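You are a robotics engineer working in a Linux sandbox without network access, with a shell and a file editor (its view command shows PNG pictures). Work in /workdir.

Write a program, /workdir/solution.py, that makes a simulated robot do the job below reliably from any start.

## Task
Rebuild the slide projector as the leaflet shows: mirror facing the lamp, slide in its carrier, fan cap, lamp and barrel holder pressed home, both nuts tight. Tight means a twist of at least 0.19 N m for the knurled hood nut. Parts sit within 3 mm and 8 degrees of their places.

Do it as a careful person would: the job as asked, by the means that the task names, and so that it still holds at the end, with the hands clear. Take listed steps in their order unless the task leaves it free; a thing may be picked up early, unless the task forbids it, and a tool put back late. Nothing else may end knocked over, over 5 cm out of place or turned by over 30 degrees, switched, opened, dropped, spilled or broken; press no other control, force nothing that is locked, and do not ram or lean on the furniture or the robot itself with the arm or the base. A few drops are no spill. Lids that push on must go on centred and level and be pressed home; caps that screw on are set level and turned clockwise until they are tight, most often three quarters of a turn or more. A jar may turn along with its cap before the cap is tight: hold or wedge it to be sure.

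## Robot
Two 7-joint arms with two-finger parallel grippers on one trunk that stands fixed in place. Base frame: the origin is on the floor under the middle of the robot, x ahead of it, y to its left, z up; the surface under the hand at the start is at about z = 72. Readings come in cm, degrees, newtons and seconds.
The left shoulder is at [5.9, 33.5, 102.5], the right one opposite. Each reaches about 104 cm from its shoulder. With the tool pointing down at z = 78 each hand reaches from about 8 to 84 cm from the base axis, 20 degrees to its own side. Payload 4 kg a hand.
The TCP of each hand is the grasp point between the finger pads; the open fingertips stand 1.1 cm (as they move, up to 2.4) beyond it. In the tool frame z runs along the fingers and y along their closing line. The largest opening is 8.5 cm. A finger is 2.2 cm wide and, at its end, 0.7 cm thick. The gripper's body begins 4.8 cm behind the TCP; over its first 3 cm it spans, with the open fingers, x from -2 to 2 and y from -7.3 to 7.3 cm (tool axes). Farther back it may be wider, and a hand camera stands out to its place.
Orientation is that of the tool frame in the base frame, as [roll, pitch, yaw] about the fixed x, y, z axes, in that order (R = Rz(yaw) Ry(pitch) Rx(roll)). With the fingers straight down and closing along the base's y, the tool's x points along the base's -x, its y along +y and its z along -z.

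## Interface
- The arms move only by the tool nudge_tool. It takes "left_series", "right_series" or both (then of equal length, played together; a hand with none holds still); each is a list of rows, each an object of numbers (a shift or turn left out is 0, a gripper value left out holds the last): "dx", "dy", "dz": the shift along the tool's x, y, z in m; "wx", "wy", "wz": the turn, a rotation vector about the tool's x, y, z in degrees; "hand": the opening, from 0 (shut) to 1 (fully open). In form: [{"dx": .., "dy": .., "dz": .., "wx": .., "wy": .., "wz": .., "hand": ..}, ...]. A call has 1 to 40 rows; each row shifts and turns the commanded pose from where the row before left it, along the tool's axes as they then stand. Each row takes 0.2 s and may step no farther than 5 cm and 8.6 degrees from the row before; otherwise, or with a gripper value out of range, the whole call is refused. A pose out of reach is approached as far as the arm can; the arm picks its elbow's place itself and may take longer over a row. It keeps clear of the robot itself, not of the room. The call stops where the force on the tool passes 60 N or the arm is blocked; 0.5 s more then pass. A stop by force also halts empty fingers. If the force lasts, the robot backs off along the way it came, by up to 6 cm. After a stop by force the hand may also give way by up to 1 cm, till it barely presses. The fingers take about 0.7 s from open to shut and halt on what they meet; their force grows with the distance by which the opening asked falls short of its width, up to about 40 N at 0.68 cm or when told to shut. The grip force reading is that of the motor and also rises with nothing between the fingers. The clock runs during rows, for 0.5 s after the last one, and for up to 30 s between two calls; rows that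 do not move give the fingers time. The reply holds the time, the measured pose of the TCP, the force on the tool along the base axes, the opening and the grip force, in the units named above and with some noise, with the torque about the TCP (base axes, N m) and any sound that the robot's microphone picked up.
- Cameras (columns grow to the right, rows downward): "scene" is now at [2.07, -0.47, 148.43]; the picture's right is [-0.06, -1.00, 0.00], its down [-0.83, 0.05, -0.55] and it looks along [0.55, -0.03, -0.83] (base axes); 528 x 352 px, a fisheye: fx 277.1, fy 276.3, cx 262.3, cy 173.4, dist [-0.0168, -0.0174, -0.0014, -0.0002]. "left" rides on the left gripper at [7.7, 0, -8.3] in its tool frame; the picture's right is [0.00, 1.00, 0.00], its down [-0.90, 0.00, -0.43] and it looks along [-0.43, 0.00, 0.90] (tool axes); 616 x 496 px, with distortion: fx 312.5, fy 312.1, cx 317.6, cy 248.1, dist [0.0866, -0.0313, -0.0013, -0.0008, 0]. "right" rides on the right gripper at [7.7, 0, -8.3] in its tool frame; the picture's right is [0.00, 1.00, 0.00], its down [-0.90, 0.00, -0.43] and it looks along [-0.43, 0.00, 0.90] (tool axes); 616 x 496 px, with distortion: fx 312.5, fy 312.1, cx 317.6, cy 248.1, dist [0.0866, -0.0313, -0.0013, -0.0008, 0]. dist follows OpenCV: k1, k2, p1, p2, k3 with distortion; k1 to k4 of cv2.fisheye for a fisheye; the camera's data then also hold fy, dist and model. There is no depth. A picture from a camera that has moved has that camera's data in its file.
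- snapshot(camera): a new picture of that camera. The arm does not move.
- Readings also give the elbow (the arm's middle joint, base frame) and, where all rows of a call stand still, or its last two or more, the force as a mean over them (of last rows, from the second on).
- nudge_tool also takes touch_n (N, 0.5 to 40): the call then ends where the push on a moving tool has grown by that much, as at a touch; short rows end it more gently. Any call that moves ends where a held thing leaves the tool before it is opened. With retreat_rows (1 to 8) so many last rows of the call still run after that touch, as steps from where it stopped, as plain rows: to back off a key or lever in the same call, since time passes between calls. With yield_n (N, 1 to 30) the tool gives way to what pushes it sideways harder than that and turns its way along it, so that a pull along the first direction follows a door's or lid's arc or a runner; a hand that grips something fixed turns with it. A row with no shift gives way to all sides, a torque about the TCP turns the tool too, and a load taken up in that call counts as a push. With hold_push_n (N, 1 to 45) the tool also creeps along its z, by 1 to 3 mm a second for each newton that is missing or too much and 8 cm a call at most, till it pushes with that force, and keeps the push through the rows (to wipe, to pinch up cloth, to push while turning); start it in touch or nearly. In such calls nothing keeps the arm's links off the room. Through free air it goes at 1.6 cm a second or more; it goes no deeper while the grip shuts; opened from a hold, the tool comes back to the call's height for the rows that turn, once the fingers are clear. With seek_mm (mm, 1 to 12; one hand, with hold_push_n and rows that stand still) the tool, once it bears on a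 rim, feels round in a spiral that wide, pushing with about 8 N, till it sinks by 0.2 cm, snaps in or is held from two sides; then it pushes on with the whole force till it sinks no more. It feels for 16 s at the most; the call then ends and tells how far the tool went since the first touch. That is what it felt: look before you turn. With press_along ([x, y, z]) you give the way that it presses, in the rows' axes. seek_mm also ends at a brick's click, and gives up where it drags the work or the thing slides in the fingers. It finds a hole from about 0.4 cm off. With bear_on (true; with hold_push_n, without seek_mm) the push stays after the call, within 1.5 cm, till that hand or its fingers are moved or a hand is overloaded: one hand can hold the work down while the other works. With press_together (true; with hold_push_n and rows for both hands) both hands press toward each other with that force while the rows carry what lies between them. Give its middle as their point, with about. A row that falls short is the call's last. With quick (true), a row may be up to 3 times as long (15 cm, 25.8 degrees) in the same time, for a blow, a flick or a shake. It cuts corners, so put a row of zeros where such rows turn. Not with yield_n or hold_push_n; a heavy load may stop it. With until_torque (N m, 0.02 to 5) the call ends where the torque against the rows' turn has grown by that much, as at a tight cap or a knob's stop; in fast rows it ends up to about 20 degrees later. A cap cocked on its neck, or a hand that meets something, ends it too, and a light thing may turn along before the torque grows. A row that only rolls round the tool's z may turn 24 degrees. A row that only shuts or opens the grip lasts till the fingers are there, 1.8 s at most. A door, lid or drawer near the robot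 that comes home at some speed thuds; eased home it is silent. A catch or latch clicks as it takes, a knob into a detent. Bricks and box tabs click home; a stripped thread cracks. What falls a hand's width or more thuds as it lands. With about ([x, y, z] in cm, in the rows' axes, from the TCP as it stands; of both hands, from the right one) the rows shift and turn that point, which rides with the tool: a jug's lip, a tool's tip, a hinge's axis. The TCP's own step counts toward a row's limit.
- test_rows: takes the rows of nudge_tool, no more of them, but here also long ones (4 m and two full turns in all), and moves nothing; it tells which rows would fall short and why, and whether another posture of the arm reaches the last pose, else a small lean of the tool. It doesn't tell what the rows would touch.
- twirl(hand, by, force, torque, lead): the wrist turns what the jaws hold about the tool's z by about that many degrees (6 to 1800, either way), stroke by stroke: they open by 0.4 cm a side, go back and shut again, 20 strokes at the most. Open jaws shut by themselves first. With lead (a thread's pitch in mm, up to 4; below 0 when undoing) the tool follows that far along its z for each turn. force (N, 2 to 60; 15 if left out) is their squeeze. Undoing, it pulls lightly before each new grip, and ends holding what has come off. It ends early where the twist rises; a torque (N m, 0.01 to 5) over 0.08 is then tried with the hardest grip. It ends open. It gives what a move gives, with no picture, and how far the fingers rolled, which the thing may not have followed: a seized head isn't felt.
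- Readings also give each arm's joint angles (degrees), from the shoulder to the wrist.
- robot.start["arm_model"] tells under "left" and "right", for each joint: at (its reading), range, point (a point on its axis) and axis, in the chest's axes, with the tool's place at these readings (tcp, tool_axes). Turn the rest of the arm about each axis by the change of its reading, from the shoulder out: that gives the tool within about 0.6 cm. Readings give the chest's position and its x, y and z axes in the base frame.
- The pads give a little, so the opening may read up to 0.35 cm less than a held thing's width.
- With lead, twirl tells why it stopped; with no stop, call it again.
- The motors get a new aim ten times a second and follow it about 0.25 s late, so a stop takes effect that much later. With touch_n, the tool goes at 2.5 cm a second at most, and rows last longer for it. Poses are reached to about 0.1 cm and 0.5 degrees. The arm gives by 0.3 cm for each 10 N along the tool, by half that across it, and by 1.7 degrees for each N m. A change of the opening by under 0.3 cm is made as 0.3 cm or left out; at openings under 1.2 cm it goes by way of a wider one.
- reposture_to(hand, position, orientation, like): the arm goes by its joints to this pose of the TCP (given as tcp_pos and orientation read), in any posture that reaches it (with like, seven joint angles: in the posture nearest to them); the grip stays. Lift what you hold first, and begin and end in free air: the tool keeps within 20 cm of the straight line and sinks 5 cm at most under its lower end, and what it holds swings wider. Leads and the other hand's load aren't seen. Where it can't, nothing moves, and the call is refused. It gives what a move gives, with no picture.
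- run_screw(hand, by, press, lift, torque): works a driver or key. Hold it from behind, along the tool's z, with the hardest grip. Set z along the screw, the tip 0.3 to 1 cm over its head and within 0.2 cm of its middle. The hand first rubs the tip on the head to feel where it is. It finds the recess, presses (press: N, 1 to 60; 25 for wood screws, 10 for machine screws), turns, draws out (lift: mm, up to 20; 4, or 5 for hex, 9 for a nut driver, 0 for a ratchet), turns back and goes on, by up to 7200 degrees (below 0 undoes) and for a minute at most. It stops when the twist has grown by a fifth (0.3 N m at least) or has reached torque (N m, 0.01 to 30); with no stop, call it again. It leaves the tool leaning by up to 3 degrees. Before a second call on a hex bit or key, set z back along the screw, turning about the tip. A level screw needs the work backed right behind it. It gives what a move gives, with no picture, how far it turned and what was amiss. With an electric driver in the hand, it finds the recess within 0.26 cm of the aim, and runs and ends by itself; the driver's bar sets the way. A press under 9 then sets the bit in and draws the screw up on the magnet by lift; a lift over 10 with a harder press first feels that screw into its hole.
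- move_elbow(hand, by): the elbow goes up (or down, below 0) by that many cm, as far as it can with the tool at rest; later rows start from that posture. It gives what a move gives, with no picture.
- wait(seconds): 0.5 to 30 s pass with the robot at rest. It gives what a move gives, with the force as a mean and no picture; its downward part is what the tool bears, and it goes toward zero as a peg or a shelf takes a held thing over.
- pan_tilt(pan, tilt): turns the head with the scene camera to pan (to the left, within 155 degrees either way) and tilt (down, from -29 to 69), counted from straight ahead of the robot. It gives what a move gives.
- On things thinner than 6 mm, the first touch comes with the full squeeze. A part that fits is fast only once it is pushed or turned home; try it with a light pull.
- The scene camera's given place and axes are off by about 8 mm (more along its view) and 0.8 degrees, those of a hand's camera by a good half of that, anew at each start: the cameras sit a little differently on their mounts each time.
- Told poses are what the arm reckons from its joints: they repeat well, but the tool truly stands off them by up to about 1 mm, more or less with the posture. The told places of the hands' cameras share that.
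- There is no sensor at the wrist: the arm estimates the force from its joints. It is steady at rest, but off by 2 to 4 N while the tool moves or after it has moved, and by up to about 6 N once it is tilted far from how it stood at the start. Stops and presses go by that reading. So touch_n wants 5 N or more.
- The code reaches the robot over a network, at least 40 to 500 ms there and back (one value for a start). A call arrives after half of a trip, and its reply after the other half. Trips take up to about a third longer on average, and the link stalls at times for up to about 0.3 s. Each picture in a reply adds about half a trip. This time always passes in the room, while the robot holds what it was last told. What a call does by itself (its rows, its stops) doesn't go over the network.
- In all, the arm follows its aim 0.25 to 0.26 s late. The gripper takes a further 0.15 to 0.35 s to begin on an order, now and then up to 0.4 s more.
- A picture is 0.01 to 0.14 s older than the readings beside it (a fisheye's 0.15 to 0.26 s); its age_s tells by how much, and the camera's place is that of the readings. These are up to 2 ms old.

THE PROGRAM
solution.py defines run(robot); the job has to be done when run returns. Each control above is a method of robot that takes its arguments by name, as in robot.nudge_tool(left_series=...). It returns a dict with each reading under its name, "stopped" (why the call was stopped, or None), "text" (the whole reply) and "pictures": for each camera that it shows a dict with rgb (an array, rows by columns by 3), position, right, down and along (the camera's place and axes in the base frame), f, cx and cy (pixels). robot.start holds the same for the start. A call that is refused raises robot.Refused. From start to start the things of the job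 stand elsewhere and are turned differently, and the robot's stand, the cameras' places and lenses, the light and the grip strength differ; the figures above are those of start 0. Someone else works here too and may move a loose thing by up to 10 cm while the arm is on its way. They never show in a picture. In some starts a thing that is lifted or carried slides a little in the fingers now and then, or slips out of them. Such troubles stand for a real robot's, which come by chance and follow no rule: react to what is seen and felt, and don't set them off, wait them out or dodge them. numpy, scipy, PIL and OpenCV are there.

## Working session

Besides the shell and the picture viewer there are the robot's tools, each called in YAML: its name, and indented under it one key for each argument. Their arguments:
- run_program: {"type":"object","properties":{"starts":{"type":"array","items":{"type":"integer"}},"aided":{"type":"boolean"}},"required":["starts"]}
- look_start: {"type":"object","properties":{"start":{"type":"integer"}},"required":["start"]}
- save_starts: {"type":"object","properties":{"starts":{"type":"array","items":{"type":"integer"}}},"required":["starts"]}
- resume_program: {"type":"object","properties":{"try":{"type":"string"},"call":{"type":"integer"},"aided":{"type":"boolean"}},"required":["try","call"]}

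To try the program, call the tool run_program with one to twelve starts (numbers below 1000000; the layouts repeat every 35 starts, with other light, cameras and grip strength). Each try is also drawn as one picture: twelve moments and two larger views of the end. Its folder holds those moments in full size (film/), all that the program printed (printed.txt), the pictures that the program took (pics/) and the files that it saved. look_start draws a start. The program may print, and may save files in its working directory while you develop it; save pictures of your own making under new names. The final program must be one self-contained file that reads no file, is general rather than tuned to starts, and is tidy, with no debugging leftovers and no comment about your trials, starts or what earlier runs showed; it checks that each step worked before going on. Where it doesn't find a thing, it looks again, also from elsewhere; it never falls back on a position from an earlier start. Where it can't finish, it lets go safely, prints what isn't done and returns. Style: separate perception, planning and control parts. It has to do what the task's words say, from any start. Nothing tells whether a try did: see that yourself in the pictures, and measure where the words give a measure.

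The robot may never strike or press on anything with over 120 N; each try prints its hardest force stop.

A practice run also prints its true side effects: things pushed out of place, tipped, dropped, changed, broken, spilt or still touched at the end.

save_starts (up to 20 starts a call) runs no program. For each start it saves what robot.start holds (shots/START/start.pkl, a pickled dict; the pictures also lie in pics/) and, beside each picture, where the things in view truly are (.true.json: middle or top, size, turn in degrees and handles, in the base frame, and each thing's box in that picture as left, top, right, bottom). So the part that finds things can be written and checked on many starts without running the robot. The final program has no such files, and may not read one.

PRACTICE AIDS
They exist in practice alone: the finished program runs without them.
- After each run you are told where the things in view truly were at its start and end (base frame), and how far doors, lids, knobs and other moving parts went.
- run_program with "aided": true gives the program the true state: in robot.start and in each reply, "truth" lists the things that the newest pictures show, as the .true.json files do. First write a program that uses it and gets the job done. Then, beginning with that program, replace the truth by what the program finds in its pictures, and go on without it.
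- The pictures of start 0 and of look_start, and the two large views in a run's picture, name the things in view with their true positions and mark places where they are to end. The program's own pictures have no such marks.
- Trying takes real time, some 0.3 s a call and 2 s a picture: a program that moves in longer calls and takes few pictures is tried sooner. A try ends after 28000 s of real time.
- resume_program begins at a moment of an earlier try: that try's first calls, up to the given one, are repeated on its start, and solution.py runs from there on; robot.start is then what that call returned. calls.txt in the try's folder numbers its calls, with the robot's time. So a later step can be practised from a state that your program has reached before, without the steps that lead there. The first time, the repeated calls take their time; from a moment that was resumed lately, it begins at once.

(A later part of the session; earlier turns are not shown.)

```bash
cd /workdir; cat src/40_search.py src/45_world.py src/50_kinematics.py src/55_ways.py
```

```text
# ======================================================================================
# Perception: the search for things
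# ======================================================================================

CELL = 0.5
BENCH_GRID = np.dstack(np.meshgrid(np.arange(27, 106, CELL), np.arange(-72, 72, CELL), indexing="ij"))


def relief(world, without):
    """The height of the table or of the known things on it, over the bench grid."""
    heights = np.full(BENCH_GRID.shape[:2], world.level, np.float32)
    for thing in world.known(without):
        points = apply(thing.pose, thing.kind.shape.cloud)
        cells = np.clip(np.round((points[:, :2] - BENCH_GRID[0, 0]) / CELL).astype(int), 0, np.subtract(heights.shape, 1))
        np.maximum.at(heights, tuple(cells.T), points[:, 2])
    return cv2.morphologyEx(heights, cv2.MORPH_CLOSE, np.ones((3, 3)))


def likely_places(thing, views, world, count):
    """The points on the relief over which the views show a patch of the thing's colour."""
    kind = thing.kind
    extent = np.ptp(np.vstack([s.points for s in kind.shape.solids if s.colour == kind.mark]), axis=0)
    ground = np.dstack([BENCH_GRID, relief(world, [thing])])
    total, weight = np.zeros((2, *ground.shape[:2]), np.float32)
    for view in views:
        window = Window(view, world, [thing], view.eye + view.pose[:3, 2], 1.0, 170)
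        pixels = window.project(ground + Z * min(0.6 * extent.min(), 0.6 * extent[2])) + window.half
        seen = sample(np.float32(window.visible), pixels) * (abs(pixels - window.half).max(-1) < window.half)
        total += seen * sample(np.maximum(window.evidence(kind.mark), 0), pixels)
        weight += seen
    width = 0.35 * np.sort(extent)[1] / CELL
    inner, outer = (cv2.GaussianBlur(total, (0, 0), w) / (cv2.GaussianBlur(weight, (0, 0), w) + 0.5) for w in (width, 2.5 * width))
    patches = inner - 1.3 * outer
    peaks = (patches == cv2.dilate(patches, np.ones((2 * int(2 * width) + 3,) * 2))) & (patches > max(0.005, 0.25 * patches.max()))
    return ground[peaks][np.argsort(-patches[peaks])[:count]]


def best_views(views, point, count):
    """The views that show the point largest, those in which the fingers hide it last."""
    def rank(view):
        around = point + 1.5 * np.vstack([np.eye(3)[:2], -np.eye(3)[:2], Z])
        return view.in_sight(around, [view.fingers]).mean() / np.linalg.norm(view.eye - point)
    ranks = [rank(view) for view in views]
    return [views[k] for k in np.argsort(ranks)[::-1][:count] if ranks[k] > 0]


def upright(down):
    """The least turn that makes this direction point down."""
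    axis = np.cross(down, -Z)
    return turn(unit(axis) if np.linalg.norm(axis) > 1e-6 else X, angle_between(down, -Z))


def resting_turns(kind):
    step = np.clip(60 / kind.shape.radius, 4, 15)
    return [turn(Z, yaw) @ upright(down) for down in kind.downs
            for yaw in np.arange(0, 360 / (kind.folds if abs(down[2]) > 0.999 else 1), step)]


def grain(shape):
    """The size of a pixel, in cm, that is fine enough for judging this shape by its colours."""
    return min(shape.radius / 16, 0.2 + shape.radius / 50)


def windows_on(thing, middle, views, world, margin):
    size = grain(thing.kind.shape)
    half = int(1.2 * (thing.kind.shape.radius + margin) / size)
    return [Window(view, world, [thing], middle, half * size / np.linalg.norm(view.eye - middle), half) for view in views]


def slide_stencils(thing, place, turns, views, world):
    """For each turn the resting pose near a place whose colours suit the views best; the best first."""
    shape = thing.kind.shape
    margin, half = min(0.6 * shape.radius + 0.8, 7), int(1.2 * shape.radius / grain(shape))
    middle = place + Z * shape.half_size.min()
    windows = windows_on(thing, middle, views, world, margin)
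    across = np.arange(-margin, margin, grain(shape))
    shifts = np.array(list(product(across, across, np.arange(-1.2, 1.21, 0.4)))).reshape(-1, 7, 3)
    pixels = [window.project(middle + shifts) + window.half - half for window in windows]
    worth = {colour: np.clip(np.mean(shape.skin[2] == colour), 0.01, 1) ** -0.5 for colour in shape.colours}
    found = []
    for rotation in turns:
        pose = pose_of(middle, rotation[:3, :3]) @ shift(*-shape.middle)
        rise = Z * (place[2] - apply(pose, shape.corners)[:, 2].min())
        score = -3 * abs(shifts[..., 2])
        for window, at in zip(windows, pixels):
            matches = sum(worth[colour] * cv2.matchTemplate(window.evidence(colour), stencil, cv2.TM_CCORR)
                          for colour, stencil in window.stencils(shape, pose, half).items())
            score = score + sample(matches, at + window.project(middle + rise))
        found.append((score.max(), shift(*shifts.reshape(-1, 3)[score.argmax()] + rise) @ pose))
    return [pose for score, pose in sorted(found, key=lambda entry: -entry[0]) if score > 0]


def coarse_poses(thing, place, turns, views, world, count):
    """Slide the stencils twice, since their perspective is right only near where they start."""
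    poses = slide_stencils(thing, place, turns, views, world)
    if poses:
        place = np.r_[apply(poses[0], thing.kind.shape.middle)[:2], place[2]]
        poses = slide_stencils(thing, place, poses[:4 * count], views, world)
    return poses[:count]


def colour_agreement(thing, pose, views, world):
    """The mean evidence for the thing's colours where the pose puts them."""
    total = area = 0.0
    for window in windows_on(thing, apply(pose, thing.kind.shape.middle), views, world, 0):
        for colour, stencil in window.stencils(thing.kind.shape, pose).items():
            total, area = total + (stencil * window.evidence(colour)).sum(), area + (stencil * window.visible).sum()
    return total / (area + 10)


def refine(thing, pose, views, world, spread=None):
    """Fit the edges from a rough pose, and weigh the colours there."""
    if not views:
        return Fit(pose, 0.0, 0.0)
    tilt = min(12, 40 / thing.kind.shape.radius ** 1.5)
    pixel = min(np.linalg.norm(view.eye - pose[:3, 3]) / view.focal[0] for view in views)
    reaches = np.geomspace(np.clip(0.6 / pixel, 6, 10), 2, 6)
    fit = fit_edges(thing.kind.shape, pose, views, spread or (1, 1, 0.5, tilt, tilt, 10), reaches, world.screens([thing]))
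    fit.colours = colour_agreement(thing, fit.pose, views, world)
    return fit


def best_of(fits):
    return max(fits, key=lambda fit: fit.merit, default=Fit(None, 0.0, 0.0))


def fit_near(thing, place, views, world):
    """The best fit of the thing as it rests near a place."""
    views = best_views(views, place + Z, 3)
    poses = coarse_poses(thing, place, resting_turns(thing.kind), views, world, 6) if views else []
    return best_of(refine(thing, pose, views, world) for pose in poses)


def search(thing, views, world, refuted=()):
    """The best fit of the thing anywhere in the views but at the refuted places."""
    places = [place for place in likely_places(thing, views, world, 4 + len(refuted))
              if all(np.linalg.norm(place[:2] - other[:2]) > 2.5 for other in refuted)]
    fits = [fit_near(thing, place, views, world) for place in places[:4]]
    return best_of(fits)


def search_rack(plate, views, world):
    """The best fit of a plate in the free slots of the rack."""
    taken = [thing.pose[:3, 3] for thing in world.known([plate])]
    slots = [world.rack.pose @ slot for slot in RACK_SLOTS]
    slots = [slot for slot in slots if all(np.linalg.norm(slot[:3, 3] - other) > 1 for other in taken)]
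    return best_of(refine(plate, slot, best_views(views, slot[:3, 3], 3), world, (0.2, 0.2, 0.1, 1, 2, 2)) for slot in slots)


def mirror_facing(mirror, views, world):
    """Above zero where the pane, brighter than its frame, is on the side where it is believed to be."""
    circle = rotations(X, np.arange(0, 360, 12)) @ Y
    votes = 0.0
    for view in views:
        facing = unit(view.eye - mirror.middle) @ mirror.pose[:3, 0]
        levels = []
        for radius in (1.5, 2.25):
            points = apply(mirror.pose, radius * circle + 0.35 * np.sign(facing) * X)
            points = points[view.in_sight(points, [view.fingers, *world.screens([mirror])])]
            if len(points) > 5:
                levels.append(np.median(sample(view.soft, view.project(points)[None]).max(-1)) + 5)
        if len(levels) == 2 and abs(facing) > 0.2:
            votes += facing * np.clip(abs(np.log(levels[0] / levels[1])) - 0.25, -0.25, 0.25)
    return votes


def settled(kind, pose):
    """The pose without the slight tilt by which it may differ from one of rest."""
    down = -pose[2, :3]
    rests = [np.r_[np.hypot(*d[:2]) * unit(down[:2]), d[2]] for d in kind.downs] if kind.rolls else [*np.eye(3), *-np.eye(3)]
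    rest = min(rests, key=lambda d: angle_between(d, down))
    if angle_between(rest, down) > 3 + 6 / kind.shape.radius:
        return pose
    middle = shift(*apply(pose, kind.shape.middle))
    return middle @ upright(pose[:3, :3] @ rest) @ inverse(middle) @ pose


def fit_in_hand(part, hold, view, world):
    """The part's pose in the tool's frame; it may have slid between the pads."""
    shape, seen_from_tool = part.kind.shape, view.from_tool()
    ways = np.diag((0.25, 0.06, 0.25, 1, 5 if shape.radius > 2 else 2, 1))
    if part.kind.rolls:
        ways = np.vstack([ways, np.r_[0, 0, 0, 8 * hold[:3, 2]]])

    def fit_from(start, reaches):
        fit = fit_edges(shape, start, [seen_from_tool], ways, reaches)
        fit.colours = colour_agreement(part, view.tool @ fit.pose, [view], world)
        return fit

    fit = fit_from(hold, (8, 6, 4, 3, 2, 2))
    if fit.support < 0.6:
        slid = best_of(fit_from(shift(x, 0, z) @ turn(Y, pitch) @ hold, (10, 7, 5, 3, 2, 2))
                       for x, z, pitch in product((-0.5, 0, 0.5), (-0.4, 0, 0.5, 1), (-12, 0, 12)))
        if slid.support > fit.support + 0.08:
            return slid
    return fit


def find_leaflet(views, world):
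    """The leaflet stands behind the base; it only matters as something to keep clear of."""
    pose = world.base.pose @ shift(3, 32)
    near = best_views(views, apply(pose, (0, -10, 2)), 4)
    turns = [turn(Z, yaw) @ pose for yaw in range(-6, 7, 2)]
    pose = (coarse_poses(world.leaflet, pose[:3, 3], turns, near, world, 2) + [pose])[0]
    pose[2, 3] = world.level
    return fit_edges(LEAFLET.shape, pose, near, (2, 2, 0.01, 0.01, 0.01, 2), (12, 9, 6, 4)).pose


# ======================================================================================
# Perception: what is believed about the bench
# ======================================================================================

@dataclass(eq=False)
class Thing:
    """One thing on the bench; it has no pose while it is unseen or in a hand."""
    kind: Kind
    pose: np.ndarray = None
    carrier: object = None      # the base or the rack, if it sits in one of them

    @property
    def middle(self):
        return apply(self.pose, self.kind.shape.middle)


class World:
    def __init__(self):
        self.level = 72.0
        self.bench, self.leaflet, self.base, self.board, self.rack = map(Thing, (BENCH, LEAFLET, BASE, BOARD, RACK))
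        self.parts = [Thing(kind) for kind in (HOOD, *PLATES, WHEEL, CARRIER, HOLDER, LAMP, BARREL, CAP, NUT, NUT)]

    def known(self, without=()):
        return [thing for thing in (self.leaflet, self.base, self.board, self.rack, *self.parts)
                if thing.pose is not None and thing not in without]

    def screens(self, without=()):
        """The known things, as they hide others."""
        return [(thing.kind.shape, thing.pose, -0.03) for thing in self.known(without)]

    def move(self, thing, pose):
        """Note a thing's new pose, and that of the parts that sit in it."""
        for part in self.known():
            if part.carrier is thing:
                part.pose = pose @ inverse(thing.pose) @ part.pose
        thing.pose = pose


# ======================================================================================
# Planning: arm kinematics
# ======================================================================================

ARM_ROLLS = np.array([-25.0, 0, -50, 25, -75, -100])      # values of the third joint that are tried


def rotations(axis, degrees):
    """Rotation matrices about one axis for an array of angles."""
    cross = np.cross(np.eye(3), axis)
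    angles = np.radians(degrees)[..., None, None]
    return np.eye(3) + np.sin(angles) * cross + (1 - np.cos(angles)) * (cross @ cross)


def wrapped(degrees):
    return (degrees + 180) % 360 - 180


class Kinematics:
    """An arm with a shoulder, an elbow and a ball wrist, built from the robot's own model."""

    def __init__(self, model, chest):
        self.limits = np.array(model["range"], float)
        self.axes, self.points = unit(model["axis"]) @ chest[:3, :3].T, apply(chest, model["point"])
        self.tool = chest @ pose_of(model["tcp"], Rotation.from_matrix(np.transpose(model["tool_axes"])).as_matrix())
        links = self.links(-np.array([model["at"]], float))[0]
        self.axes = np.einsum("jab,jb->ja", links[:, :3, :3], self.axes)
        self.points = np.einsum("jab,jb->ja", links[:, :3, :3], self.points) + links[:, :3, 3]
        self.tool = links[6] @ self.tool
        self.wrist_in_tool = apply(inverse(self.tool), self.points[5])

    def links(self, joints):
        """How far the link after each joint has moved from where it is at zero angles."""
        links = np.tile(np.eye(4), joints.shape + (1, 1))
        for j in range(joints.shape[1]):
            links[:, j, :3, :3] = rotations(self.axes[j], joints[:, j])
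            links[:, j, :3, 3] = self.points[j] - links[:, j, :3, :3] @ self.points[j]
            if j:
                links[:, j] = links[:, j - 1] @ links[:, j]
        return links

    def forward(self, joints):
        return self.links(np.atleast_2d(joints))[:, 6] @ self.tool

    def place_wrists(self, wrists, rolls):
        """The first four joints that bring the wrist to these points, and the miss."""
        away = wrists - self.points[1]
        bend = 2 * np.degrees(np.arccos(np.clip(np.linalg.norm(away, axis=1) / 74, 0, 0.99)))
        slope = np.degrees(np.arctan2(np.hypot(away[:, 0], away[:, 1]), away[:, 2]))
        heading = np.degrees(np.arctan2(away[:, 1], away[:, 0])) * self.axes[0, 2]
        joints = np.c_[heading, slope - 0.43 * bend * np.cos(np.radians(rolls)), rolls, bend]
        for _ in range(9):
            links = self.links(joints)
            turns = links[:, :, :3, :3]
            reached = turns[:, 3] @ self.points[5] + links[:, 3, :3, 3]
            levers = reached[:, None] - np.einsum("njab,jb->nja", turns, self.points[:4]) - links[:, :, :3, 3]
            motion = np.radians(np.cross(np.einsum("njab,jb->nja", turns, self.axes[:4]), levers))[:, (0, 1, 3)]
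            miss = wrists - reached
            step = np.linalg.solve(motion @ motion.transpose(0, 2, 1) + 1e-4 * np.eye(3), motion @ miss[..., None])
            joints[:, (0, 1, 3)] += np.clip(step[..., 0], -20, 20)
        return joints, np.linalg.norm(miss, axis=1)

    def solve(self, poses):
        """For each pose the handiest joint angles and their cost, infinite where out of reach."""
        poses = np.repeat(np.reshape(poses, (-1, 4, 4)), len(ARM_ROLLS), 0)
        wrists = poses[:, :3, :3] @ self.wrist_in_tool + poses[:, :3, 3]
        arm, miss = self.place_wrists(wrists, np.resize(ARM_ROLLS, len(poses)))
        rest = self.links(arm)[:, 3, :3, :3].transpose(0, 2, 1) @ poses[:, :3, :3] @ self.tool[:3, :3].T
        basis = np.column_stack([np.cross(self.axes[5], self.axes[4]), self.axes[5], self.axes[4]])
        m = basis.T @ rest @ basis
        wrist = np.degrees([np.arctan2(m[:, 1, 2], m[:, 0, 2]), np.arccos(np.clip(m[:, 2, 2], -1, 1)),
                            np.arctan2(m[:, 2, 1], -m[:, 2, 0]) * np.sign(self.axes[6] @ self.axes[4])]).T
        joints = wrapped(np.c_[arm, wrist])
        margins = np.minimum(joints - self.limits[:, 0], self.limits[:, 1] - joints)
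        margins[:, 5] = np.minimum(margins[:, 5], joints[:, 5] - 8)
        costs = (((joints[:, 2] - ARM_ROLLS[0]) / 60) ** 2 + (np.maximum(22 - margins, 0) ** 2).sum(1) / 150
                 + (joints[:, 4] / 110) ** 2 + (joints[:, 6] / 220) ** 2)
        costs[(miss > 0.05) | (margins.min(1) < 4) | (wrists[:, 0] < 20)] = np.inf
        costs, joints = costs.reshape(-1, len(ARM_ROLLS)), joints.reshape(-1, len(ARM_ROLLS), 7)
        rows, best = np.arange(len(costs)), costs.argmin(1)
        return joints[rows, best], costs[rows, best]


# ======================================================================================
# Planning: clearances, ways and viewpoints
# ======================================================================================

SMALL_MOVE = 35         # joint travel up to which the tool goes in a straight line


class Obstacles:
    """The bench and the known things, less some, for judging clearances."""

    def __init__(self, world, without=()):
        self.level, self.bench = world.level, world.bench.pose
        clouds = [apply(thing.pose, thing.kind.shape.cloud) for thing in world.known(without)]
        if self.bench is not None:
            clouds.append(apply(self.bench, BENCH.shape.outline[0]))
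        self.points = np.vstack(clouds + [np.zeros((1, 3))])

    def clearance(self, shape, pose, enough, floor_bonus=0.0):
        """The gap between a posed shape and all else, counted up to enough."""
        corners = apply(pose, shape.corners)
        least = min(enough, corners[:, 2].min() - self.level + floor_bonus)
        if self.bench is not None:
            least = min(least, BENCH.shape.distance(apply(inverse(self.bench), corners)).min())
        near = self.points[self.points[:, 2] > corners[:, 2].min() - enough]
        return min(least, shape.gap_to(apply(inverse(pose), near), enough))


def between(start, end, shares):
    offset = offset_between(start, end)
    return [offset_by(start, offset * share) for share in shares]


def raised(pose, height):
    return shift(z=height) @ pose


def leg_clearance(kinematics, obstacles, body, start, end, enough):
    """The least clearance on the way between two (pose, joints) stops."""
    if abs(end[1] - start[1]).max() <= SMALL_MOVE:
        distance, angle = apart(start[0], end[0])
        poses = between(start[0], end[0], np.linspace(0, 1, 2 + int(distance / 1.5 + angle / 8)))
    else:
        poses = kinematics.forward(np.linspace(start[1], end[1], 2 + int(abs(end[1] - start[1]).max() / 3)))
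    least = enough
    for pose in poses:
        least = min(least, obstacles.clearance(body, pose, enough))
        if least < 0:
            break
    return least


def plan_way(kinematics, obstacles, body, start, end):
    """The (pose, joints) stops that take the body to the end, over and round the obstacles."""
    def aloft(stop, z, inward):
        back = unit((kinematics.points[1] - stop[0][:3, 3]) * (1, 1, 0)) * inward
        pose = shift(*back[:2], z - stop[0][2, 3]) @ stop[0]
        joints, costs = kinematics.solve(pose)
        if apart(pose, stop[0])[0] < 0.5:
            return []
        return [(pose, joints[0])] if np.isfinite(costs[0]) else [None]

    wanted = 2.5
    at_ends = [obstacles.clearance(body, stop[0], wanted) - 0.15 for stop in (start, end)]
    top = max(start[0][2, 3], end[0][2, 3])
    detours = sorted(product((0, 4, 8, 13, 19), (0, 6, 14), (0, 6, 14)), key=sum)
    best, best_spare = [end], -np.inf
    for detour in [None, *detours]:
        vias = [] if detour is None else aloft(start, top + detour[0], detour[1]) + aloft(end, top + detour[0], detour[2])
        if any(via is None for via in vias):
            continue
        stops, spare = [start, *vias, end], 0
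        for a, b in zip(stops, stops[1:]):
            needed = wanted - 0.2
            if abs(b[1] - a[1]).max() <= SMALL_MOVE:
                needed = min(1.5, at_ends[0] if a is start else wanted, at_ends[1] if b is end else wanted)
            spare = min(spare, leg_clearance(kinematics, obstacles, body, a, b, wanted) - needed)
            if spare <= best_spare:
                break
        if spare > best_spare:
            best, best_spare = stops[1:], spare
        if spare >= 0:
            break
    return best if best_spare > -1 else None


def viewing_pose(target, distance, heading, dip):
    """The tool's pose for a look at the target along a heading, dipping below level."""
    camera = turn(Z, heading) @ turn(Y, 90 + dip) @ turn(Z, 90) @ shift(z=-distance)
    return shift(*target) @ camera @ inverse(CAMERA_IN_TOOL)


def handiest(arm, poses, extra_costs, accept):
    """The accepted pose that is cheapest to reach and to stand at, or None."""
    joints, costs = arm.kinematics.solve(poses)
    costs = costs + extra_costs + abs(joints - arm.joints).max(1) / 120
    return next((poses[k] for k in costs.argsort() if np.isfinite(costs[k]) and accept(poses[k])), None)


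def plan_look(arm, world, thing, earlier, distance):
    """A pose for a clear, close look at the thing from another side than the earlier views."""
    obstacles, screens = Obstacles(world), world.screens([thing])
    points = apply(thing.pose, thing.kind.shape.cloud[::len(thing.kind.shape.cloud) // 24])
    poses, costs = [], []
    for heading, dip, farther in product(range(0, 360, 30), (55, 70, 85, 105), (0, 6)):
        poses.append(viewing_pose(thing.middle, distance + farther, heading, dip))
        eye = apply(poses[-1], CAMERA_IN_TOOL[:3, 3])
        novelty = min([40] + [angle_between(eye - thing.middle, view.eye - thing.middle) for view in earlier])
        costs.append(((40 - novelty) / 12) ** 2 + ((dip - 65) / 30) ** 2 + farther / 6 + 6 * hidden(eye, points, screens).mean())
    return handiest(arm, np.array(poses), np.array(costs), lambda pose: obstacles.clearance(gripper(FULL_GAP), pose, 2.5) >= 2.5)
```

```bash
cd /workdir; cat src/60_grasps.py src/70_arm.py src/75_rig.py
```

```text
# ======================================================================================
# Planning: grasps and transfers
# ======================================================================================

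# Where on the pad a part may be taken: sideways, behind the tip, and the cost of that.
PAD_SPOTS = ((0, 1.1, 0.0), (0, 0.55, 0.4), (0.62, 0.48, 0.9), (-0.62, 0.48, 0.9))
PICK_PLAY, RELEASE_PLAY = 1.2, 0.7      # how much wider than the part the fingers open
HOVER = 6.0                             # the height from which a part is approached
HANDY = 11.0                            # transfers that cost more are worth a regrasp


@dataclass
class Transfer:
    """One hand takes a part up and puts it down; hold is the part's pose in the tool's frame."""
    arm: object
    hold: np.ndarray
    width: float
    start: np.ndarray
    goal: np.ndarray
    cost: float


@lru_cache(maxsize=None)
def grasps_of(kind):
    """Tool poses in the part's frame, with their widths and costs."""
    tools, widths, costs = [], [], []
    for pinch, flip in product(kind.pinches, (1,) if kind.folds % 2 == 0 else (1, -1)):
        y = flip * np.asarray(pinch.across)
        for z in rotations(y, np.arange(0, 360, 15)) @ (X if y[2] else -Z):
            for (rank, point), (x, depth, cost) in product(enumerate(pinch.points), PAD_SPOTS):
                tools.append(pose_of(point, np.column_stack([np.cross(y, z), y, z])) @ shift(-x, 0, depth - fingertip(pinch.width)))
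                end_on = unit(apply(tools[-1], CAMERA_IN_TOOL[:3, 3]) - kind.shape.middle)[2]
                widths.append(pinch.width)
                costs.append(pinch.cost + cost + 0.3 * rank + 10 * max(end_on - 0.82, 0))
    return np.array(tools), np.array(widths), np.array(costs)


def leaning_costs(tools, widths, level):
    """The cost of tilting the tool; it may neither point up nor dig its pads into the table."""
    lean = np.degrees(np.arccos(np.clip(-tools[..., 2, 2], -1, 1)))
    corners = (tools[..., 2, 3] + tools[..., 2, 2] * (fingertip(widths) - 0.48) - 0.62 * abs(tools[..., 2, 0])
               - abs(tools[..., 2, 1]) * (widths / 2 + 1) - 0.48)
    costs = lean / 30 + (lean / 60) ** 2 + (lean / 65) ** 6 + (tools[..., 2, 1] / 0.25) ** 2
    return np.where((lean < 76) & (corners > level + 0.05), costs, np.inf)


class Station:
    """The ways in which a hand can stand at a part that has a certain pose."""

    def __init__(self, kind, pose, obstacles, play, coaxial=False):
        tools, self.widths, _ = grasps_of(kind)
        self.poses, self.obstacles, self.play = pose @ np.array(kind.alike), obstacles, play
        self.tools = self.poses @ tools[:, None]
        self.costs = leaning_costs(self.tools, self.widths[:, None], obstacles.level)
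        if coaxial:
            self.costs[(tools[:, 2, 2] > -0.999) | tools[:, :2, 3].round(2).any(1)] = np.inf
        self.crowding, self.best = lru_cache(maxsize=None)(self.crowding), lru_cache(maxsize=None)(self.best)

    def crowding(self, grasp, member):
        """The cost of the least clearance as the hand comes down or goes up."""
        tool, width, least = self.tools[grasp, member], self.widths[grasp], 0.8
        for gap, height in ((width + self.play, 0), (width, 0), *product([width + self.play], (1.5, 3, 4.5, HOVER))):
            least = self.obstacles.clearance(gripper(gap), raised(tool, height), least, floor_bonus=0.3)
            if least < 0.15:
                return np.inf
        return 6 * (0.8 - least) ** 2

    def best(self, arm, grasp):
        """The cost of the cheapest of the part's alike poses for this arm and grasp, and that pose."""
        members = np.flatnonzero(np.isfinite(self.costs[grasp]))
        tools = self.tools[grasp, members]
        joints, costs = arm.kinematics.solve(np.vstack([tools, raised(tools, HOVER + 2)]))
        smooth = np.ptp(joints.reshape(2, -1, 7), axis=0).max(1) < 45
        costs = np.where(smooth, self.costs[grasp, members] + costs.reshape(2, -1).max(0), np.inf)
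        costs += (np.maximum(-arm.outward * tools[:, 1, 3], 0) / 20) ** 2 + 0.3 * arm.parked
        best = (np.inf, None)
        for k in costs.argsort():
            if costs[k] < best[0]:
                best = min(best, (costs[k] + self.crowding(grasp, members[k]), members[k]), key=lambda entry: entry[0])
        return best[0], self.poses[best[1] or 0]


@lru_cache(maxsize=None)
def fits_hand(kind, grasp):
    """Whether the pads alone meet the part."""
    tools, widths, _ = grasps_of(kind)
    return gripper(widths[grasp] + 0.5).gap_to(apply(inverse(tools[grasp]), kind.shape.cloud), 0.2) > 0.12


def cheapest_transfer(arms, kind, source, target, bound=40.0):
    """The handiest way to take the part from one station to another, if one costs under the bound."""
    tools, widths, costs = grasps_of(kind)
    at_least = costs + source.costs.min(1) + target.costs.min(1)
    best = None
    for grasp in at_least.argsort():
        if at_least[grasp] + 0.5 > bound:
            break
        for arm in arms if fits_hand(kind, grasp) else ():
            placing, goal = target.best(arm, grasp)
            if costs[grasp] + placing + source.costs[grasp].min() < bound:
                picking, start = source.best(arm, grasp)
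                if costs[grasp] + placing + picking < bound:
                    bound = costs[grasp] + placing + picking
                    best = Transfer(arm, inverse(tools[grasp]), widths[grasp], start, goal, bound)
    return best


def free_places(world, without, count):
    """Roomy places on the table that are easy to reach."""
    ground = np.dstack([BENCH_GRID, np.full(BENCH_GRID.shape[:2], world.level + 0.5)])
    on_kits = BENCH.shape.distance(apply(inverse(world.bench.pose), ground.reshape(-1, 3))).reshape(ground.shape[:2]) < 0.2
    free = (relief(world, without) < world.level + 0.1) & ~on_kits & (ground[..., 0] > 28)
    room = CELL * cv2.distanceTransform(np.uint8(free), cv2.DIST_L2, 5)
    appeal = np.minimum(room, 5 + room / 2) - 0.15 * np.linalg.norm(BENCH_GRID - (52, 0), axis=2) - 20 * (room < 5)
    places = []
    for _ in range(count):
        places.append(np.r_[BENCH_GRID.reshape(-1, 2)[appeal.argmax()], world.level])
        appeal[np.linalg.norm(BENCH_GRID - places[-1][:2], axis=2) < 18] = -np.inf
    return places


def lying_at(kind, rotation, place):
    """The pose of a part that rests, so turned, with its middle over a place."""
    pose = shift(*place) @ pose_of(rotation=rotation[:3, :3]) @ shift(*-kind.shape.middle)
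    return raised(pose, place[2] - apply(pose, kind.shape.corners)[:, 2].min())


def plan_transfer(arms, world, part, goal, coaxial):
    """The transfer to the goal or, where that is awkward, to a pose on the table from which it is not.

    Returns the transfer, or None, and whether it ends at the goal.
    """
    kind, obstacles = part.kind, Obstacles(world, [part])
    source, target = Station(kind, part.pose, obstacles, PICK_PLAY), Station(kind, goal, obstacles, RELEASE_PLAY, coaxial)
    direct = best = cheapest_transfer(arms, kind, source, target)
    bound = (direct.cost if direct else 40) - 3
    if direct is None or direct.cost > HANDY:
        for place, down, yaw in product(free_places(world, [part], 2), kind.downs, (0, 180, 90, 270, 45, 135, 225, 315)):
            rest = lying_at(kind, turn(Z, yaw) @ upright(down), place)
            if kind.folds > 2 and abs(down[2]) > 0.99 and yaw:
                continue
            stopover = Station(kind, rest, obstacles, PICK_PLAY)
            second = cheapest_transfer(arms, kind, stopover, target, min(bound, HANDY))
            first = second and cheapest_transfer(arms, kind, source, stopover, (bound - second.cost) / 0.5)
            if first:
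                best, bound = first, second.cost + 0.5 * first.cost - 0.5
                if max(first.cost, second.cost) < HANDY:
                    break
    return best, best is direct


# ======================================================================================
# Control: one arm
# ======================================================================================

class Setback(Exception):
    """Something did not go as planned; the step can be tried afresh."""


class Arm:
    """Turns poses into the robot's calls and keeps the latest readings."""

    def __init__(self, robot, side):
        self.robot, self.side, self.reply = robot, side, robot.start
        chest = pose_of(robot.start["chest position"], np.transpose(robot.start["chest axes"]))
        self.kinematics = Kinematics(robot.start["arm_model"][side], chest)
        self.outward = np.sign(self.kinematics.points[1, 1])
        self.camera = Camera()
        self.aim = self.pose        # the commanded pose, to which rows add
        self.parked = False
        self.load = None            # the thing in the fingers
        self.hold = None            # its pose in the tool's frame

    def reading(self, name):
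        return np.array(self.reply[f"{self.side}_{name}"], float)

    @property
    def pose(self):
        return pose_of(self.reading("tcp_pos"), Rotation.from_euler("xyz", self.reading("orientation"), degrees=True).as_matrix())

    @property
    def joints(self):
        return self.reading("joint angles")

    @property
    def gap(self):
        return float(self.reading("finger_gap"))

    @property
    def stopped(self):
        return self.reply.get("stopped")

    @property
    def body(self):
        """The hand and what it holds, in the tool's frame."""
        hand = gripper(self.gap)
        return Shape(hand.solids + moved(self.hold, self.load.kind.shape.solids), 1.0) if self.load else hand

    def call(self, control, aim, **arguments):
        """Run a control; the robot drops its commanded pose where it did not get there."""
        self.reply = getattr(self.robot, control)(**arguments)
        arrived = aim is not None and not self.stopped and np.all(np.less(apart(aim, self.pose), (0.35, 1.2)))
        self.aim = aim if arrived else self.pose
        return arrived

    def rows(self, rows, aim, **options):
        return self.call("nudge_tool", aim, **{f"{self.side}_series": rows}, **options)

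    def straight(self, pose, step=4.0, rest=0, gap=None, **options):
        """Go in a straight line, step cm a row, and rest for some rows; tells if it arrived."""
        distance, angle = apart(self.aim, pose)
        count = min(40 - rest, max(1, int(np.ceil(max(distance / step, angle / 7)))))
        poses = between(self.aim, pose, np.linspace(0, 1, count + 1))
        rows = []
        for before, after in zip(poses, poses[1:]):
            local = inverse(before) @ after
            rows.append(dict(zip(("dx", "dy", "dz", "wx", "wy", "wz"), map(float, (*local[:3, 3] / 100, *rotation_vector(local))))))
        if gap is not None:
            rows[0]["hand"] = float(np.clip(gap / FULL_GAP, 0, 1))
        return self.rows(rows + [{}] * rest, pose, **options)

    def go(self, pose, joints):
        """Go to a pose in free air: by a straight line if it is near, else by the joints."""
        if abs(joints - self.joints).max() <= SMALL_MOVE and self.straight(pose):
            return True
        if self.stopped:
            return False
        try:
            orientation = Rotation.from_matrix(pose[:3, :3]).as_euler("xyz", degrees=True)
            return self.call("reposture_to", pose, hand=self.side, position=pose[:3, 3].tolist(),
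                             orientation=orientation.tolist(), like=joints.tolist())
        except self.robot.Refused:
            return False

    def corrected(self, pose, meant):
        """The aim for a pose, allowing for how far the arm now stands off the pose it was meant to reach."""
        return offset_by(pose, offset_between(meant, self.aim) + offset_between(self.pose, meant))

    def set_gap(self, gap):
        self.rows([{"hand": float(np.clip(gap / FULL_GAP, 0, 1))}], self.aim)

    def look(self):
        self.rows([{}], self.aim)
        return View(self.robot.snapshot(camera=self.side)["pictures"][self.side], self.camera, self.pose, self.gap)


# ======================================================================================
# Control: moving about and looking
# ======================================================================================

LIKELY, SURE = 0.27, 0.4        # the merits from which a fit is worth a closer look, and is believed
SURVEY = [(40, 37, 80), (70, 37, 97), (70, 12, 97), (40, 12, 80)]       # x, y outward and dip of the views
SECOND_SURVEY = [(42, 5, 70), (66, 3, 85), (80, 12, 105), (78, 32, 100), (58, 42, 75), (42, 26, 90)]


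class Rig:
    """Both arms, one at work and one parked, and what their cameras have found."""

    def __init__(self, robot):
        self.arms = [Arm(robot, "left"), Arm(robot, "right")]
        self.world = World()

    def use(self, arm):
        for other in self.arms:
            if other is not arm:
                self.park(other)
        arm.parked = False
        return arm

    def park(self, arm):
        if not arm.parked:
            self.travel(arm, shift(36, arm.outward * 50, 102) @ turn(X, 180))
            arm.parked = True

    def arm_for(self, point):
        """The arm on that side; near the middle, the one that is at work."""
        return self.use(max(self.arms, key=lambda arm: arm.outward * point[1] - 14 * arm.parked))

    def travel(self, arm, pose):
        joints, costs = arm.kinematics.solve(pose)
        way = plan_way(arm.kinematics, Obstacles(self.world), arm.body, (arm.pose, arm.joints), (pose, joints[0]))
        if way is None or not np.isfinite(costs[0]):
            raise Setback("there is no clear way")
        for stop in way:
            if not arm.go(*stop) and (arm.stopped or apart(arm.pose, stop[0])[0] > 1):
                raise Setback(f"the {arm.side} arm stopped on its way")

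    def survey(self, arm, stations):
        views = []
        self.use(arm)
        for x, y, dip in stations:
            try:
                self.travel(arm, viewing_pose((x, arm.outward * y, self.world.level), 38, 180, dip))
                views.append(arm.look())
            except Setback as setback:
                print(f"One view is left out: {setback}.")
        return views

    def look_at(self, arm, thing, count, distance=None):
        """Close views of a thing from different sides."""
        views = []
        if arm.gap < FULL_GAP - 0.2:
            arm.set_gap(FULL_GAP)
        for _ in range(count):
            pose = plan_look(arm, self.world, thing, views, distance or 17 + 0.7 * thing.kind.shape.radius)
            if pose is None:
                raise Setback(f"there is no place to look at the {thing.kind.name} from")
            self.travel(arm, pose)
            views.append(arm.look())
        return views

    def get_bearings(self):
        """Look over the bench, calibrate both cameras on the base and find all the things."""
        world, views = self.world, []
        for stations in (SURVEY, SECOND_SURVEY):
            for arm in self.arms:
                own = self.survey(arm, stations)
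                learn_table_colour(own)
                find_pads(own)
                views += own
            fit = search(world.base, views, world)
            if fit.merit > SURE:
                break
        else:
            raise Setback("the projector base is not to be seen")
        world.base.pose = world.bench.pose = fit.pose
        world.leaflet.pose = find_leaflet(views, world)
        self.spot(world.parts[0], views)
        for arm in self.arms[::-1]:
            world.base.pose = calibrate(self.look_at(self.use(arm), world.base, 3, 26), world.base.pose, (6, 4, 3, 2, 2))
        world.level = world.base.pose[2, 3]
        world.base.pose = world.bench.pose = settled(BASE, world.base.pose)
        for thing in (world.board, world.rack, *world.parts):
            self.spot(thing, views)

    def spot(self, thing, views, refuted=()):
        """Search the views for a thing and note where it seems to be."""
        world = self.world
        thing.pose = thing.carrier = None
        if thing.kind in PLATES and world.rack.pose is not None:
            fit = search_rack(thing, views, world)
            if fit.merit > LIKELY:
                thing.pose, thing.carrier = fit.pose, world.rack
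                return
        fit = search(thing, views, world, refuted)
        thing.pose = fit.pose if fit.merit > LIKELY else None

    def locate(self, part):
        """Find a part and measure its pose from nearby."""
        world, refuted, surveys = self.world, [], [SURVEY, SECOND_SURVEY]
        while len(refuted) < 5 and (part.pose is not None or surveys):
            if part.pose is None:
                stations = surveys.pop(0)
                self.spot(part, [view for arm in sorted(self.arms, key=lambda arm: arm.parked)
                                 for view in self.survey(arm, stations)], refuted)
                continue
            views = self.look_at(self.arm_for(part.middle), part, 2)
            fit = refine(part, part.pose, views, world)
            if part.carrier is None:
                foot = np.r_[part.middle[:2], apply(part.pose, part.kind.shape.corners)[:, 2].min()]
                fit = best_of([fit, fit_near(part, foot, views, world)])
            if fit.merit > SURE:
                part.pose = settled(part.kind, fit.pose)
                return views
            refuted.append(part.middle)
            self.spot(part, views)
        raise Setback(f"the {part.kind.name} is not to be found")
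```

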